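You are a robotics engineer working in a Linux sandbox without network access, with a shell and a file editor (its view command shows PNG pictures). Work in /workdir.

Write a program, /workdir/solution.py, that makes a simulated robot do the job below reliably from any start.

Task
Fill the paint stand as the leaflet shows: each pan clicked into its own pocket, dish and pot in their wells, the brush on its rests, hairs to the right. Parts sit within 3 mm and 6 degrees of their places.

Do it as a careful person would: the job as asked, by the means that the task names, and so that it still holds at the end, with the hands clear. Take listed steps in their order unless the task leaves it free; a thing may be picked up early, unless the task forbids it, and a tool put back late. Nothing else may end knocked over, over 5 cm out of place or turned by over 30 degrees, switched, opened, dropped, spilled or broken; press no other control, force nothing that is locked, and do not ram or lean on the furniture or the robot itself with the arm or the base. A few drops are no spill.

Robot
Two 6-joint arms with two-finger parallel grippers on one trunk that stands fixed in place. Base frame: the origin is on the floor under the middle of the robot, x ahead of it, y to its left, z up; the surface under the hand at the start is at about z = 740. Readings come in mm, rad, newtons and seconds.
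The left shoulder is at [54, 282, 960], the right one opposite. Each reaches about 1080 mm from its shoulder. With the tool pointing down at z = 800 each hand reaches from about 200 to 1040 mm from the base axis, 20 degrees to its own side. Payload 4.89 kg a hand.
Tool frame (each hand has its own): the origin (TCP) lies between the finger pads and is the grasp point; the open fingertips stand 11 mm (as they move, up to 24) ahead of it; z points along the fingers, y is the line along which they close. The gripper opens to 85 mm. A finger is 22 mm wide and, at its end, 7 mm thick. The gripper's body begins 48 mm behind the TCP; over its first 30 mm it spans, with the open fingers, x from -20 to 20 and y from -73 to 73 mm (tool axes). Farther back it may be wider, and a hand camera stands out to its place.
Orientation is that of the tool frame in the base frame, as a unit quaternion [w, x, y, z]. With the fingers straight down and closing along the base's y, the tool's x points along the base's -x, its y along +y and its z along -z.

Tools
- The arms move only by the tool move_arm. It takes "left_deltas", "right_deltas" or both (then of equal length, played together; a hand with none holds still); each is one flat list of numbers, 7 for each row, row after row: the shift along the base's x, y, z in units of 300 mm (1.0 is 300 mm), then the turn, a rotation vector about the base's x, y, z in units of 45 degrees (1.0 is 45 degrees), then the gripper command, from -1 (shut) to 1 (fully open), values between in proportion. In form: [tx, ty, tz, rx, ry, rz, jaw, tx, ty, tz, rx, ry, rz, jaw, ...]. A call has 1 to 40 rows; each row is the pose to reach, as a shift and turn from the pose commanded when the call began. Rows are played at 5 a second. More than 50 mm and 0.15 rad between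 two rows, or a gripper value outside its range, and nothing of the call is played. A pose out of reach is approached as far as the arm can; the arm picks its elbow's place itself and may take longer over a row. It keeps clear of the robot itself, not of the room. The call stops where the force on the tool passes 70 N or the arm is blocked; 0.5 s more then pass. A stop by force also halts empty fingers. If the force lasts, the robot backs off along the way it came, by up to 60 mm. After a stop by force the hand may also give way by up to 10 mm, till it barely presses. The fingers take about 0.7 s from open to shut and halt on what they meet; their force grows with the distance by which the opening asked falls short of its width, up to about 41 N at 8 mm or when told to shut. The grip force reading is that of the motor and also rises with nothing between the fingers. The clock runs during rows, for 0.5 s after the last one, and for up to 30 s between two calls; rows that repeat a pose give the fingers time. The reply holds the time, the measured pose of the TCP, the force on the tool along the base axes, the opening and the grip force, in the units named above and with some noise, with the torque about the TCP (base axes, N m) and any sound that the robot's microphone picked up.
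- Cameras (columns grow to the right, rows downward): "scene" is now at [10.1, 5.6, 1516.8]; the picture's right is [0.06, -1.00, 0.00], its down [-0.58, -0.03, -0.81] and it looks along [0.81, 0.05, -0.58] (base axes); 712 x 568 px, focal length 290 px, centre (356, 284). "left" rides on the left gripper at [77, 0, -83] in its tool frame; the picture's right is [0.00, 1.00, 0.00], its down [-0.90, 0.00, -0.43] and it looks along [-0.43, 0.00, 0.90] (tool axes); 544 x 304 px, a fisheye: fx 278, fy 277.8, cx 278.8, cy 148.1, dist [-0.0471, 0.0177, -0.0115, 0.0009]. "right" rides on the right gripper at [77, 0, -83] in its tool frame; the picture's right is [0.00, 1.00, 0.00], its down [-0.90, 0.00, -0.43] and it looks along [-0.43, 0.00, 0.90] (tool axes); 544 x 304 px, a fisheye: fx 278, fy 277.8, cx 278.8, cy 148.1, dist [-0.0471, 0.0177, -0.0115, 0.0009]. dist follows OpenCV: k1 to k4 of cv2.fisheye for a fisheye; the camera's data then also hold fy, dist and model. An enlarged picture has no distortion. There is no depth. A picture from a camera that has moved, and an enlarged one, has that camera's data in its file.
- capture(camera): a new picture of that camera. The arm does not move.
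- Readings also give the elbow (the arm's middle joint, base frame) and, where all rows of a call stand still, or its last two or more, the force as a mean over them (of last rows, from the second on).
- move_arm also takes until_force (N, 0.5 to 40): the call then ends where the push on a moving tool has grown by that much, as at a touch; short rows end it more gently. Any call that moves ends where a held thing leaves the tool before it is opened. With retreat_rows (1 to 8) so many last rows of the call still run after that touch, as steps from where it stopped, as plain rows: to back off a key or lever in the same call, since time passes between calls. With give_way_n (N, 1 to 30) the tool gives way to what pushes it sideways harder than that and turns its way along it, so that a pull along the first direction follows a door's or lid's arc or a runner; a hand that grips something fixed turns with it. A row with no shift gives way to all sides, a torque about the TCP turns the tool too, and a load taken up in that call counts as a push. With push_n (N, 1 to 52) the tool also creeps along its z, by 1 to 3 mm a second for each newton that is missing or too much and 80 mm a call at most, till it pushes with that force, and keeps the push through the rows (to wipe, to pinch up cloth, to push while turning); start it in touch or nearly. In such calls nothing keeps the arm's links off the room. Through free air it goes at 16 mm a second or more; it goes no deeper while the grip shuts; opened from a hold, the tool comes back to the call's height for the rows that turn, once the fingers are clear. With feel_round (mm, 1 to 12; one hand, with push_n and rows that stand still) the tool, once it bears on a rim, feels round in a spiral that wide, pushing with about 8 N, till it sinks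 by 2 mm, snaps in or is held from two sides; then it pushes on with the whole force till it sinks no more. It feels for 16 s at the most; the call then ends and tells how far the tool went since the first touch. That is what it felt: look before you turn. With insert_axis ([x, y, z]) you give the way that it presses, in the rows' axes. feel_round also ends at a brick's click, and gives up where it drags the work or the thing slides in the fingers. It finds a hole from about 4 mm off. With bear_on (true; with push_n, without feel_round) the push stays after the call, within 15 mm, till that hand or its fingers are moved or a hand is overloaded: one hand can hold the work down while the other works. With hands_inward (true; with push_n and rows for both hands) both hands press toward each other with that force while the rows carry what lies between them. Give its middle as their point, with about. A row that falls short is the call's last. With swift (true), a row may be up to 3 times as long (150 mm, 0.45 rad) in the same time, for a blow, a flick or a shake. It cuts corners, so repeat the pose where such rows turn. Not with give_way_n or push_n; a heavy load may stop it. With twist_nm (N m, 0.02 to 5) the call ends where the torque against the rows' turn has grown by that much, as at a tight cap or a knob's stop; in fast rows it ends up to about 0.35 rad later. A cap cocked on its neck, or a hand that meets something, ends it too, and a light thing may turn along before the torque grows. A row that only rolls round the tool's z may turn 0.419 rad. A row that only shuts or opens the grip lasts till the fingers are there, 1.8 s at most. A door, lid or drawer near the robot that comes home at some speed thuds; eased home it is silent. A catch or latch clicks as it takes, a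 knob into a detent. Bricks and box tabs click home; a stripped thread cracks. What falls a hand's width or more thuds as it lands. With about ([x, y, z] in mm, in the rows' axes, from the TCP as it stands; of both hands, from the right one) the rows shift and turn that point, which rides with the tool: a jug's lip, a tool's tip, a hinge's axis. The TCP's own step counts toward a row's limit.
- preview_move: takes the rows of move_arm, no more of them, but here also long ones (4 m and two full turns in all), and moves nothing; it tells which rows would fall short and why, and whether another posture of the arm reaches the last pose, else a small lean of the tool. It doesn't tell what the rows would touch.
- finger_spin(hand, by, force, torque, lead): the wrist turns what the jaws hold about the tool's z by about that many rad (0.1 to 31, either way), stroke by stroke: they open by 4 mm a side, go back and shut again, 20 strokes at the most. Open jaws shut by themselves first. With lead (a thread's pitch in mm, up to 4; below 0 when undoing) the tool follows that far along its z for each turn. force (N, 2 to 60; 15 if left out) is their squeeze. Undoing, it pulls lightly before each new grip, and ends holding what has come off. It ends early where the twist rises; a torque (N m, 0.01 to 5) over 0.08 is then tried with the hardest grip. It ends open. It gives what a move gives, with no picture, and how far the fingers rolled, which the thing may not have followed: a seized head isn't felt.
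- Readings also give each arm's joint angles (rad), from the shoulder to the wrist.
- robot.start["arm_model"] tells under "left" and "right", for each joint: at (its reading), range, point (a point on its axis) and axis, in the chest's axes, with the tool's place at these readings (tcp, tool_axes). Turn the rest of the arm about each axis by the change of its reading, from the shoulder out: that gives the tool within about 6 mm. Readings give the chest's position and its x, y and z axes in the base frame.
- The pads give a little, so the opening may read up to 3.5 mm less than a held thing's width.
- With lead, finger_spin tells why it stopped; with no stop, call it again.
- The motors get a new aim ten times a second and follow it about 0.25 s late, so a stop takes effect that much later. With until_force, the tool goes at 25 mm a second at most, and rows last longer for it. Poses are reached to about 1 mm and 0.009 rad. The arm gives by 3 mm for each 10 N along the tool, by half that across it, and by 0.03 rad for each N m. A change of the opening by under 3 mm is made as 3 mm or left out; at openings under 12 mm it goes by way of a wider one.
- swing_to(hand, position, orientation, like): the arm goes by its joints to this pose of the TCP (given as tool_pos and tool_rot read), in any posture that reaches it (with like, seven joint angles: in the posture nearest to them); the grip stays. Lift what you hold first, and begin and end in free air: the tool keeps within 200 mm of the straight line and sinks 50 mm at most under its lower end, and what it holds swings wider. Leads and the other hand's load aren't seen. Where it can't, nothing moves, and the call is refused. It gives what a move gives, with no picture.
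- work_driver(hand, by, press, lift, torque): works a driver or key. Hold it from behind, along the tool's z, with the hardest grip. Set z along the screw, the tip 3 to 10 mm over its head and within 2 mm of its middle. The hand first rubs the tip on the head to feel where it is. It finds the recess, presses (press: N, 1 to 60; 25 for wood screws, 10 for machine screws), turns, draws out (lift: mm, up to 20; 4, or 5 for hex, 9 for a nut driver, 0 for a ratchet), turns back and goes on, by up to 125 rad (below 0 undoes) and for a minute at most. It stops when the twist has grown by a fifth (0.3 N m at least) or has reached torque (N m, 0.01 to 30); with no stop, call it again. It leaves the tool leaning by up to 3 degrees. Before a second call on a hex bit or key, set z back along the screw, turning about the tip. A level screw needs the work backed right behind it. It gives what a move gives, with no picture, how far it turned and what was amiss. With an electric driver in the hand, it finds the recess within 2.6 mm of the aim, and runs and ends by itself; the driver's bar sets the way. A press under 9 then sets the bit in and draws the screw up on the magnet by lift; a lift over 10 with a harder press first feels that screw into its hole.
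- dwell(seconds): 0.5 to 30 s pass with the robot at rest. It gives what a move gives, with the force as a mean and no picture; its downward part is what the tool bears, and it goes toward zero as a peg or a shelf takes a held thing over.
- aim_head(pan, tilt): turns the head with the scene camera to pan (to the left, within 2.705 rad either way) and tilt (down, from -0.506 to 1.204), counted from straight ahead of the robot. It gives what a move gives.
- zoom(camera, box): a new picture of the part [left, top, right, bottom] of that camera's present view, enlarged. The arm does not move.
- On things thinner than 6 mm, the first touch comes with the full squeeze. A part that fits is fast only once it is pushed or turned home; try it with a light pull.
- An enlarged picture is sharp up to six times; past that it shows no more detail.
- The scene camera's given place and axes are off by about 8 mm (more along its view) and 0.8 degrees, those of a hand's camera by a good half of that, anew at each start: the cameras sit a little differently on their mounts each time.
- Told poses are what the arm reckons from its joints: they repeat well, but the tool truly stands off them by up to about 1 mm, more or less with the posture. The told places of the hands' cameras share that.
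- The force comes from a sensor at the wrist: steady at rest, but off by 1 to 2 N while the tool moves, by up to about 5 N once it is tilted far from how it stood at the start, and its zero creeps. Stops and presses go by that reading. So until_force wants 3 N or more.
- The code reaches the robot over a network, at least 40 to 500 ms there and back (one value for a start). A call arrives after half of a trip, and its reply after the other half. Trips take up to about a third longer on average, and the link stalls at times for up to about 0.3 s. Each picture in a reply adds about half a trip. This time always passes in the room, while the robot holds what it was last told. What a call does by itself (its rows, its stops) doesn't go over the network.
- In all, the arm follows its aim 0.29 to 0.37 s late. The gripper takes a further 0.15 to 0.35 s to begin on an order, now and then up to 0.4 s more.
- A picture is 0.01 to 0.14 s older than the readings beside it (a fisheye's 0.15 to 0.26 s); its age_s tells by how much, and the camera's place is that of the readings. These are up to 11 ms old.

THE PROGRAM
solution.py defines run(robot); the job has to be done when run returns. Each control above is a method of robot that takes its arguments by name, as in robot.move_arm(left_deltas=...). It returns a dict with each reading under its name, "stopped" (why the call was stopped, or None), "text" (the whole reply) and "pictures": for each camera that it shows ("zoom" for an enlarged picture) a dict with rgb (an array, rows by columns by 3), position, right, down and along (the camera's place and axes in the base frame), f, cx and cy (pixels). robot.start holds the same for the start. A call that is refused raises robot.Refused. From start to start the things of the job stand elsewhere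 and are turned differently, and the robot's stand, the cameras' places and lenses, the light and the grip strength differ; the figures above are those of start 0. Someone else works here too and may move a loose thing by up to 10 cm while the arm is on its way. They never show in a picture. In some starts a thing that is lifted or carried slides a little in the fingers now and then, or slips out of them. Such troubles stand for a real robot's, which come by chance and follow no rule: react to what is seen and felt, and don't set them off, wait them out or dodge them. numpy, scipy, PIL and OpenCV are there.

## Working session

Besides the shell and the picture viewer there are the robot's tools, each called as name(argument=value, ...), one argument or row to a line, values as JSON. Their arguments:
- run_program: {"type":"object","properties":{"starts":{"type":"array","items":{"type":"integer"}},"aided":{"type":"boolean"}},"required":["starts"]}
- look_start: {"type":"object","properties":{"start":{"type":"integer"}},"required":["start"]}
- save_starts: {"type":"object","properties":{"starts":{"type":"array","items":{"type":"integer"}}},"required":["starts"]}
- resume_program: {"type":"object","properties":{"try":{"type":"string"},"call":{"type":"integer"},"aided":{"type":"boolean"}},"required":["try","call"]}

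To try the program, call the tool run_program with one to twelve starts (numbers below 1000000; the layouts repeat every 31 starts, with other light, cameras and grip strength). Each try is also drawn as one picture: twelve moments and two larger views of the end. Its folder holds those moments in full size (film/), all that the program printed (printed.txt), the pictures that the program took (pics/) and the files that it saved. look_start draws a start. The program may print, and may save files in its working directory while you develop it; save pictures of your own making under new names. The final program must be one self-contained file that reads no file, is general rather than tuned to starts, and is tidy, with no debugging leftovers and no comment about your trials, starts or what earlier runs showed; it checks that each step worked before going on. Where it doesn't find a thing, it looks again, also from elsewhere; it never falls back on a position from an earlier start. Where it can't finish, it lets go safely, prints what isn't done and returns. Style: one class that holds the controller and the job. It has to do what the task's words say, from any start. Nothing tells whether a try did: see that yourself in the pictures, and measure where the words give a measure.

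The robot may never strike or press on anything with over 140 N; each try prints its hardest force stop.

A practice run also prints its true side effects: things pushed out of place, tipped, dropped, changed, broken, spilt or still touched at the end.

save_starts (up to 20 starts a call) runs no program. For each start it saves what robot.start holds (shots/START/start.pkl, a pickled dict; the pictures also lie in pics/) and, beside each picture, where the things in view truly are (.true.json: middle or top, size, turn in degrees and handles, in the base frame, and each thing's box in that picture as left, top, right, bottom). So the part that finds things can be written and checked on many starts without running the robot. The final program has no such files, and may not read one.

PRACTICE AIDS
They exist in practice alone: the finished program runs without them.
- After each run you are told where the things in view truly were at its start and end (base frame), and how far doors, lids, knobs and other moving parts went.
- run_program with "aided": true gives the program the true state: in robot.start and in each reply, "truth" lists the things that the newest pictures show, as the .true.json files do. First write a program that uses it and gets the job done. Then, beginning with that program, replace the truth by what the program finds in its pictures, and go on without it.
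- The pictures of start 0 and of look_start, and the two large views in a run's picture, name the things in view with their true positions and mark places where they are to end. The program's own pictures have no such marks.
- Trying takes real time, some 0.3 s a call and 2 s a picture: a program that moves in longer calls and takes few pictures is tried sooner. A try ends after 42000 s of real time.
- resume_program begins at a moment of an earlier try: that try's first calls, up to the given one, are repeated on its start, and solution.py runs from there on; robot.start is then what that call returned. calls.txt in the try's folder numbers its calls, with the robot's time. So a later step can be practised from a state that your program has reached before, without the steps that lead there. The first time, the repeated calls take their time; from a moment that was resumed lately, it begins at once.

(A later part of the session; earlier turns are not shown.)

```bash
cd /workdir && cat dev/p1.py
```

```text
"""Fill the watercolour stand as its leaflet shows.

The stand is drawn within reach of both arms, filled in the leaflet's order
(back row of pans, front row, dish, pot, brush) and slid back to where it stood.
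Lengths are in mm, angles in rad; poses are 4 x 4 matrices in the base frame.
"""
from itertools import product
from types import SimpleNamespace

import cv2
import numpy as np
from scipy.ndimage import distance_transform_edt, gaussian_filter1d, map_coordinates
from scipy.optimize import least_squares
from scipy.spatial.transform import Rotation


# ---------------------------------------------------------------- poses

def frame(shift=(0, 0, 0), turn=(0, 0, 0)):
    pose = np.eye(4)
    pose[:3, :3] = Rotation.from_rotvec(turn).as_matrix()
    pose[:3, 3] = shift
    return pose


def flat(x=0.0, y=0.0, z=0.0, yaw=0.0):
    return frame((x, y, z), (0, 0, yaw))


def apply(pose, points):
    return np.asarray(points, float) @ pose[:3, :3].T + pose[:3, 3]


def inverse(pose):
    return np.linalg.inv(pose)


def offset(a, b):
    """Shift and turn that lead from pose a to pose b, in a's axes."""
    step = inverse(a) @ b
    return np.r_[step[:3, 3], Rotation.from_matrix(step[:3, :3]).as_rotvec()]


def yaw_of(pose):
    return np.arctan2(pose[1, 0] - pose[0, 1], pose[0, 0] + pose[1, 1])


def tilt_of(pose):
    return np.arccos(np.clip(pose[2, 2], -1, 1))


def raised(pose, by):
    return flat(z=by) @ pose


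def wrap(angle):
    return (angle + np.pi) % (2 * np.pi) - np.pi


def norm(vectors):
    return np.linalg.norm(vectors, axis=-1)


def unit(vectors):
    return vectors / np.maximum(norm(vectors), 1e-9)[..., None]


# ---------------------------------------------------------------- shapes

def box(xs, ys, zs):
    return np.array(list(product(xs, ys, zs)), float)


def cylinder(radius, height):
    return np.array([[radius * np.cos(a), radius * np.sin(a), z]
                     for z in (0, height) for a in np.arange(24) * np.pi / 12])


def box_distance(points, pose, body):
    """Signed distance of points from the box round a body."""
    low, high = body.min(0), body.max(0)
    out = np.abs(apply(inverse(pose), points) - (low + high) / 2) - (high - low) / 2
    return norm(np.maximum(out, 0)) + np.minimum(out.max(-1), 0)


# The stand's frame: origin in the middle of its top face, x to the leaflet's right.
STAND_HEIGHT = 17
WELL_DEPTH = 5
STAND_BODY = box((-125, 125), (-72, 72), (-STAND_HEIGHT, 0))
RESTS = [box((x - 4, x + 4), (-67, -45), (-WELL_DEPTH, 12)) for x in (-45, 30)]
PLATE = (0, 16, 250, 112)
POCKETS = [(-104 + 26 * k, y, 19.7, 30.7) for y in (43, -11) for k in range(4)]
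DISH_WELL = (30, 17, 55.2, 81.2)
POT_WELL = (94, 34, 23.5)

# The paints in the leaflet's order, with their colour as a share of white.
PAINTS = {
    "yellow pan": (0.98, 0.80, 0.14), "orange pan": (0.98, 0.45, 0.12),
    "red pan": (0.80, 0.14, 0.15), "pink pan": (0.98, 0.48, 0.64),
    "green pan": (0.18, 0.58, 0.20), "blue pan": (0.13, 0.29, 0.72),
    "purple pan": (0.38, 0.17, 0.56), "brown pan": (0.42, 0.23, 0.14),
}

# A part's frame has its origin in the middle of its foot (the brush's: on its axis),
# and the fingers close along its y. tips and slides say how far above the origin and
# along x the fingertips may hold it; turns are those that leave it looking the same.
PARTS = {
    name: SimpleNamespace(
        hand="left", body=box((-9.5, 9.5), (-15, 15), (0, 13)), width=30,
        tips=(5,), slides=(0, 2.5, -2.5), turns=(0, np.pi), seat=flat(x, y, -WELL_DEPTH))
    for name, (x, y, _, _) in zip(PAINTS, POCKETS)
}
PARTS["dish"] = SimpleNamespace(
    hand="right", body=box((-40, 40), (-27, 27), (0, 18)), width=54,
    tips=(7, 11), slides=(0, 12, -12), turns=(0, np.pi),
    seat=flat(*DISH_WELL[:2], -WELL_DEPTH, np.pi / 2))
PARTS["pot"] = SimpleNamespace(
    hand="right", body=cylinder(23, 52), width=46,
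    tips=(24,), slides=(0,), turns=np.arange(12) * np.pi / 6,
    seat=flat(*POT_WELL[:2], -WELL_DEPTH))
PARTS["brush"] = SimpleNamespace(
    hand="right", body=box((-85, 88), (-5, 5), (-5, 5)), width=10,
    tips=(-8,), slides=(-7, -18, 4), turns=(0,), seat=flat(0, -56, 10))
FERRULE_X = 40
HANDLE = np.array([[x, r * np.cos(a), r * np.sin(a)]
                   for x, r in ((-85, 2.8), (-58, 4.85), (FERRULE_X, 4.5))
                   for a in np.arange(16) * np.pi / 8])

# Where the fingers can hold the stand: the fingertips' place in its frame, the width
# between them, and the part that has to be in for it.
STAND_HOLDS = (
    [(flat(x, y, -4, np.pi / 2), width, None) for x, y, width in
     ((-6.9, -11, 18.5), (91.3, -6, 67.4), (-119.4, -11, 11.2), (-119.4, 43, 11.2))]
    + [(flat(DISH_WELL[0], -8, 4, np.pi / 2), 54, "dish")]
    + [(raised(PARTS[name].seat, 7), 30, name) for name in PAINTS])

TRAY_RIM = 13       # heights above the table
TRAY_RESTS = 25
TRAVEL = 80         # of the fingertips of an empty hand

DOWN = frame(turn=(0, np.pi, 0))
SIDES = {"left": 1, "right": -1}
WRIST_OFFSET, WRIST_LINK, HAND_LENGTH = 133, 100, 242
LONGEST_STRETCH = 812           # from an arm's first joint to its wrist
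EASY_REACH, FAR_REACH = 835, 895    # of an upright hand, from the arm's first axis


def tip_length(width):
    """How far the fingertips stand ahead of the TCP at an opening."""
    return np.interp(width, (0, 12, 30, 40, 54, 68, 85), (23.8, 24, 23.4, 22.6, 20.3, 16.7, 11))


PALM = box((-22, 22), (-40, 40), (-85, -55))


def finger_slices(width, side):
    """Points on cross-sections of one finger, from its tip back, in the tool frame."""
    return [box((-half, 0, half), side * (width / 2 + np.array([0, 0.5, 1]) * thick),
                (tip_length(width) - back,))
            for back, half, thick in ((0, 11, 7), (8, 11, 11), (20, 11, 14), (36, 12, 18),
                                      (48, 18, 32), (70, 20, max(32, 65 - width / 2)))]


# ---------------------------------------------------------------- pictures

def project(view, points):
    local = apply(inverse(view.pose), points)
    return local[..., :2] / np.maximum(local[..., 2:], 1.0) * view.f + view.centre


def rays(view, pixels):
    local = np.c_[(pixels - view.centre) / view.f, np.ones(len(pixels))]
    return unit(local @ view.pose[:3, :3].T)


def on_plane(view, pixels, z):
    eye, way = view.pose[:3, 3], rays(view, pixels)
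    return eye + way * ((z - eye[2]) / np.minimum(way[:, 2], -0.05))[:, None]


def sample(view, image, points):
    """The image's values at a 2-D array of points; NaN outside the picture."""
    pixels = project(view, points).clip(-1e4, 1e4).astype(np.float32)
    return cv2.remap(image, pixels, None, cv2.INTER_LINEAR, borderValue=(np.nan,) * 3)


def without(view, image, bodies):
    """The image with NaN wherever one of the convex bodies is in the way."""
    mask = np.zeros(image.shape, np.uint8)
    for body in bodies:
        pixels = project(view, body).clip(-1e4, 1e4).astype(np.int32)
        cv2.fillConvexPoly(mask, cv2.convexHull(pixels), 1)
    return np.where(mask, np.float32(np.nan), image)


def highlight(view, name):
    """A grey image in which the named thing (of a pan: its white rim) is bright."""
    kind = name if name in ("stand", "pot", "brush") else "white"
    if kind not in view.greys:
        r, g, b = np.moveaxis(view.rgb, 2, 0)
        if kind == "stand":
            grey = (r + g - b / 2) / 2
        elif kind == "pot":
            grey = 200 * (b - r) / (b + r + 20)
        elif kind == "brush":
            grey = 250 * (r - 2 * g + b) / (r + g + b + 20)
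        else:
            grey = 1.5 * view.rgb.min(2) - 0.6 * view.rgb.max(2)
        view.greys[kind] = grey
    return view.greys[kind]


# ---------------------------------------------------------------- fitting models to edges
# An edge point is three vectors: its place, the way to the bright side, and its tangent.

def rectangle_edges(x, y, length, width, z, spacing, bright_outside, corner=2.5):
    edges = []
    for axis, side in product((0, 1), (-1, 1)):
        out, along = side * np.eye(3)[axis], np.eye(3)[1 - axis]
        across, span = (length, width)[axis], (width, length)[axis]
        for t in np.linspace(-0.5, 0.5, max(3, int(span / spacing))) * (span - 2 * corner):
            edges.append([(x, y, z) + out * across / 2 + along * t,
                          out if bright_outside else -out, along])
    return np.array(edges)


def circle_edges(x, y, radius, z, bright_outside):
    angles = np.arange(48) * np.pi / 24
    out = np.c_[np.cos(angles), np.sin(angles), 0 * angles]
    return np.stack([(x, y, z) + radius * out, out if bright_outside else -out,
                     np.cross(out, (0, 0, 1))], 1)


STAND_EDGES = np.vstack([rectangle_edges(*PLATE, 0, 4, False), circle_edges(*POT_WELL, 0, True)]
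                        + [rectangle_edges(*hole, 0, 4, True) for hole in POCKETS + [DISH_WELL]])
DISH_EDGES = rectangle_edges(0, 0, 80, 54, 17.6, 2, False, corner=7)
POT_INNER_EDGES = circle_edges(0, 0, 21, 52, True)
POT_OUTER_EDGES = circle_edges(0, 0, 23, 52, False)
PAINT_EDGES = rectangle_edges(0, 0, 16.3, 27.3, 13, 1.5, True)
RIM_EDGES = rectangle_edges(0, 0, 19, 30, 12.6, 1.5, False)


def sharp_edges(edges, eye):
    """Those edges of a top face whose wall is turned away from the eye."""
    return edges[((eye - edges[:, 0]) * edges[:, 1]).sum(1) > 0]


def silhouette(body, eye):
    """The outline of a bright convex body."""
    middle = body.mean(0)
    ahead = unit(middle - eye)
    axes = np.linalg.svd(ahead[None])[2][1:]
    picture = (body - eye) @ axes.T / ((body - eye) @ ahead)[:, None]
    corners = body[cv2.convexHull((1000 * picture).astype(np.float32), returnPoints=False)[:, 0]]
    sides = np.roll(corners, -1, 0) - corners
    ends = np.cumsum(norm(sides))
    stations = np.arange(0.7, ends[-1], 1.5)
    k = np.searchsorted(ends, stations)
    along = unit(sides[k])
    points = corners[k] + sides[k] - along * (ends[k] - stations)[:, None]
    inward = unit(np.cross(points - eye, along))
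    inward *= np.sign(((middle - points) * inward).sum(1))[:, None]
    return np.stack([points, inward, along], 1)


def edges_of(name, eye):
    """The edges that a thing shows to an eye, all in the thing's own frame."""
    if name == "stand":
        return sharp_edges(STAND_EDGES, eye)
    if name in PAINTS:
        return np.vstack([PAINT_EDGES, sharp_edges(RIM_EDGES, eye)])
    if name == "dish":
        return sharp_edges(DISH_EDGES, eye)
    if name == "pot":
        return np.vstack([POT_INNER_EDGES, sharp_edges(POT_OUTER_EDGES, eye)])
    outline = silhouette(HANDLE, eye)
    ferrule = [[(FERRULE_X, 4.6 * np.cos(a), 4.6 * np.sin(a)), (-1, 0, 0), (0, -np.sin(a), np.cos(a))]
               for a in np.arctan2(eye[2], eye[1]) + np.linspace(-0.8, 0.8, 12)]
    return np.vstack([outline[outline[:, 0, 0] < FERRULE_X - 3], ferrule])


def seated_edges(names, eye):
    """Some of the edges of parts that sit in the stand, in the stand's frame."""
    edges = []
    for name in names:
        seat = PARTS[name].seat
        edges.append(edges_of(name, apply(inverse(seat), eye))[::3] @ seat[:3, :3].T)
        edges[-1][:, 0] += seat[:3, 3]
    return np.vstack(edges)


def trace(view, image, pose, edges, reach, pixel):
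    """Seek each edge point within reach: rays to them, which are in view, which are found."""
    steps = np.linspace(-reach, reach, int(np.clip(4 * reach / pixel, 15, 91)))
    spacing = steps[1] - steps[0]
    values = sample(view, image, apply(pose, edges[:, :1] + edges[:, 1:2] * steps[:, None]))
    sigma = max(1.0, pixel / spacing)
    rise = gaussian_filter1d(values, sigma, axis=1, order=1, mode="nearest", truncate=3) * sigma
    shown = np.isfinite(rise[:, len(steps) // 2]) & (np.isfinite(rise).mean(1) > 0.7)
    rise = np.nan_to_num(rise)
    peak = rise[:, 1:-1].argmax(1) + 1
    before, top, after = (rise[np.arange(len(edges)), peak + k] for k in (-1, 0, 1))
    between = np.clip((before - after) / np.minimum(2 * (before + after - 2 * top), -1e-6), -1, 1)
    places = apply(pose, edges[:, 0] + edges[:, 1] * (steps[peak] + between * spacing)[:, None])
    return unit(places - view.pose[:3, 3]), shown, shown & (top > 1.5)


def fit(view, name, guess, spread, reach, hidden=(), held_by=None, filled=(), need=4):
    """Fit a thing's model to the picture; spread says how unsure the guess is in each of its
    six freedoms. Gives the pose and the share of its edges that match, of at least need
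    points each way. The white parts that a stand is filled with count toward its edges."""
    seated = {other: apply(guess @ PARTS[other].seat, 1.06 * PARTS[other].body) for other in filled}
    whites = [other for other in filled if other in PAINTS or other == "dish"]
    image = without(view, highlight(view, name), [*hidden, *seated.values()])
    if whites:
        white = without(view, highlight(view, "dish"),
                        [*hidden, *(seated[other] for other in filled if other not in whites)])
    pixel = norm(guess[:3, 3] - view.pose[:3, 3]) / view.f
    stiffness = 1 / np.square([*spread, 0.1])
    finest = max(1.6 if whites else 0.9, 3 * pixel)
    pose, bloom = guess, 0.0        # blur moves all edges alike toward their dark side
    for span in (max(finest, reach * share) for share in (1, 0.7, 0.4, 0.2, 0)):
        eye = apply(inverse(pose), view.pose[:3, 3])
        edges = edges_of(name, eye)
        if held_by is not None:     # what the pads press on sinks into them
            x, y, _ = apply(inverse(held_by) @ pose, edges[:, 0]).T
            edges = edges[(abs(x) > 15) | (abs(y - offset(held_by, pose)[1]) < PARTS[name].width / 2 - 0.7)]
        layers = [(image, edges)] + ([(white, seated_edges(whites, eye))] if whites else [])
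        edges, ways, shown, found = map(np.concatenate, zip(
            *[(edges, *trace(view, layer, pose, edges, span, pixel)) for layer, edges in layers]))
        if found.sum() < 15:
            return guess, 0.0
        for scale in (span, span / 2, span / 4, span / 4):
            normals = unit(np.cross(ways @ pose[:3, :3], edges[:, 2]))
            eye = apply(inverse(pose), view.pose[:3, 3])
            gaps = ((edges[:, 0] - bloom * edges[:, 1] - eye) * normals).sum(1)
            slopes = np.c_[normals, np.cross(edges[:, 0], normals), -(edges[:, 1] * normals).sum(1)]
            weighted = slopes.T * found / (1 + (gaps / scale) ** 2) / (span / 5) ** 2
            step = -np.linalg.solve(weighted @ slopes + np.diag(stiffness),
                                    weighted @ gaps + stiffness * np.r_[offset(guess, pose), bloom])
            pose, bloom = pose @ frame(step[:3], step[3:6]), bloom + step[6]
    matched = found & (np.abs(gaps) < finest / 2)
    lengthwise = np.abs(edges[:, 2, 0]) > 0.7
    return pose, min(matched[group].sum() / max(shown[group].sum(), need)
                     for group in (lengthwise, ~lengthwise))


# ---------------------------------------------------------------- finding things

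def blobs(view, image, levels, z, lengths, widths):
    """Poses (x along the long side) of the compact patches of a size on the plane z."""
    poses = []
    for level in levels:
        contours = cv2.findContours((image > level).astype(np.uint8), cv2.RETR_LIST,
                                    cv2.CHAIN_APPROX_NONE)[0]
        for contour in (c[:, 0] for c in contours if len(c) >= 20):
            outline = on_plane(view, contour, z)[:, :2].astype(np.float32)
            (x, y), (a, b), angle = cv2.minAreaRect(outline)
            if (lengths[0] < max(a, b) < lengths[1] and widths[0] < min(a, b) < widths[1]
                    and cv2.contourArea(outline) > 0.55 * a * b
                    and all(norm(pose[:2, 3] - (x, y)) > 3 for pose in poses)):
                poses.append(flat(x, y, z, np.radians(angle + 90 * (b > a))))
    return poses


def paint_of(view, pose):
    """Name the pan at a pose by its paint; None where no white rim surrounds a paint."""
    spots = box(np.linspace(-5, 5, 5), np.linspace(-10, 10, 7), (13,))
    paint = sample(view, view.rgb, apply(pose, spots[None]))[0]
    bands = RIM_EDGES[:, 0] + RIM_EDGES[:, 1] * np.array([0.6, -2.5])[:, None, None]
    rim, beyond = np.nan_to_num(sample(view, view.rgb, apply(pose, bands)))
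    if np.isnan(paint).any() or np.mean(rim.min(1) > 1.1 * beyond.min(1)) < 0.45:
        return None
    paint, white = np.median(paint, 0), np.median(rim, 0)
    misfits = {}
    for name, shares in PAINTS.items():
        ratio = np.log((paint / max(white.max(), 1) + 0.1) / (np.array(shares) + 0.1))
        misfits[name] = np.hypot(norm(ratio - ratio.mean()), ratio.mean())
    name = min(misfits, key=misfits.get)
    return name if misfits[name] < 0.6 else None


def spread_of(view, name, pose):
    """How freely a part's pose may be fitted: only a near view tells its height and tilt."""
    if norm(pose[:3, 3] - view.pose[:3, 3]) > 250:
        return 10, 10, 0.1, 0.001, 0.001, 0.2
    return (10, 10, 8, 0.001, 0.002, 0.2) if name == "brush" else (10, 10, 12, 0.2, 0.2, 0.2)


def find_parts(view, name, floor, hidden=()):
    """Poses, by name, of the named part in the picture; for a pan, of all the pans."""
    image = highlight(view, name)
    if name in PAINTS:
        height, reach = 13, 2.5
        guesses = [pose @ flat(yaw=np.pi / 2) for pose in
                   blobs(view, image, range(-60, 200, 14), floor + height, (19, 35), (10, 22))]
    elif name == "dish":
        height, reach = 12, 9
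        guesses = blobs(view, image, range(50, 215, 15), floor + height, (68, 115), (46, 85))
    elif name == "pot":
        height, reach = 26, 14
        guesses = blobs(view, image, range(0, 110, 15), floor + height, (38, 130), (36, 66))
    else:
        height, reach = 0, 7
        guesses = [pose @ flat(yaw=turn) @ flat(22.5) for turn in (0, np.pi) for pose in
                   blobs(view, image, range(40, 130, 20), floor, (100, 150), (6, 18))]
    scores, poses = {}, {}
    for guess in guesses:
        guess = raised(guess, -height)
        pose, score = fit(view, name, guess, spread_of(view, name, guess), reach, hidden)
        if (score < 0.6 or (name == "brush" and not has_ferrule(view, pose))
                or (name == "dish" and not is_white(view, pose))):
            continue
        found = paint_of(view, pose) if name in PAINTS else name
        if found and score > scores.get(found, 0):
            scores[found], poses[found] = score, pose
    return poses


def is_white(view, pose):
    """Whether what lies within a dish's rim is white."""
    spots = box(np.linspace(-30, 30, 9), np.linspace(-18, 18, 7), (18,))
    colours = np.nan_to_num(sample(view, view.rgb, apply(pose, spots[None]))[0])
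    return np.mean(colours.min(1) > np.maximum(80, 0.7 * colours.max(1))) > 0.5


def has_ferrule(view, pose):
    """Whether the handle is as thick at its ferrule end as the pose says, and thin at the other."""
    red = highlight(view, "brush")
    cuts = box((FERRULE_X - 7, -78), np.linspace(-9, 9, 37), (0,)).reshape(2, -1, 3)
    values = np.nan_to_num(sample(view, red, apply(pose, cuts)))
    thick, thin = (values > values.max() / 2).sum(1)
    return thick > thin


# The part of the table that is mapped: x and y of a grid's cells.
CELL = 2.0
GRID = np.stack(np.meshgrid(np.arange(380, 1140, CELL), np.arange(-700, 700, CELL),
                            indexing="ij"), -1)


def grid_at(z):
    return np.dstack([GRID, np.full(GRID.shape[:2], z)])


def map_value(chart, points):
    cells = (np.asarray(points)[..., :2] - GRID[0, 0]) / CELL
    return map_coordinates(chart, np.moveaxis(cells, -1, 0), order=1, mode="nearest")


def stand_guesses(view, z, filled):
    """The likeliest poses of the stand: a light plate with dark holes and a dark front strip."""
    image = sample(view, highlight(view, "stand"), grid_at(z))
    image = np.nan_to_num(image, nan=float(np.median(highlight(view, "stand"))))
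    steps = np.arange(-80, 81) * CELL
    patch = box(steps, steps, (0,)).reshape(len(steps), len(steps), 3)
    x, y = patch[..., 0], patch[..., 1]
    plate, *holes = [(abs(x - cx) < length / 2) & (abs(y - cy) < width / 2)
                     for cx, cy, length, width in [PLATE, DISH_WELL] + POCKETS]
    light = plate & ~np.any(holes, 0) & (np.hypot(x - POT_WELL[0], y - POT_WELL[1]) > POT_WELL[2])
    dark = (abs(x) < 133) & (y > -72) & (y < 80) & ~light
    for name in filled:
        dark &= box_distance(patch, PARTS[name].seat, PARTS[name].body) > 1
    pattern = (light / light.sum() - dark / dark.sum()).astype(np.float32)
    guesses = []
    for degrees in range(0, 360, 3):
        turned = cv2.warpAffine(pattern, cv2.getRotationMatrix2D((80, 80), degrees, 1), pattern.shape)
        match = cv2.filter2D(image, -1, turned)
        cell = np.unravel_index(match.argmax(), match.shape)
        guesses.append((match[cell], flat(*GRID[cell], z, np.radians(degrees))))
    return [pose for _, pose in sorted(guesses, key=lambda guess: -guess[0])[:12]]


def bare_table(views, table, stand):
    """Which cells of the grid show bare table or the stand. Looking at two heights
    leaves out what low things only hide."""
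    bare = box_distance(grid_at(table + 8), stand, STAND_BODY) < 7
    for view, height in product(views, (0, TRAY_RIM)):
        rgb = sample(view, cv2.GaussianBlur(view.rgb, (0, 0), 1), grid_at(table + height)) + 3
        light = rgb.sum(2)
        hue = rgb / light[..., None]
        light /= np.nanmedian(light)
        bare |= (norm(hue - np.nanmedian(hue, (0, 1))) < 0.07) & (light > 0.4) & (light < 1.55)
    taken = cv2.medianBlur((~bare).astype(np.uint8), 5)
    for contour in cv2.findContours(taken, cv2.RETR_EXTERNAL, cv2.CHAIN_APPROX_SIMPLE)[0]:
        hull = cv2.convexHull(contour)
        if cv2.contourArea(hull) * CELL ** 2 < 350 ** 2:
            solid = cv2.contourArea(contour) > 0.85 * cv2.contourArea(hull)
            cv2.fillPoly(taken, [hull if solid else contour], 1)
    return taken == 0


def free_room(bare):
    """Distance of each cell from the nearest thing; negative within a thing's outline."""
    return (distance_transform_edt(bare) - distance_transform_edt(~bare)) * CELL
```

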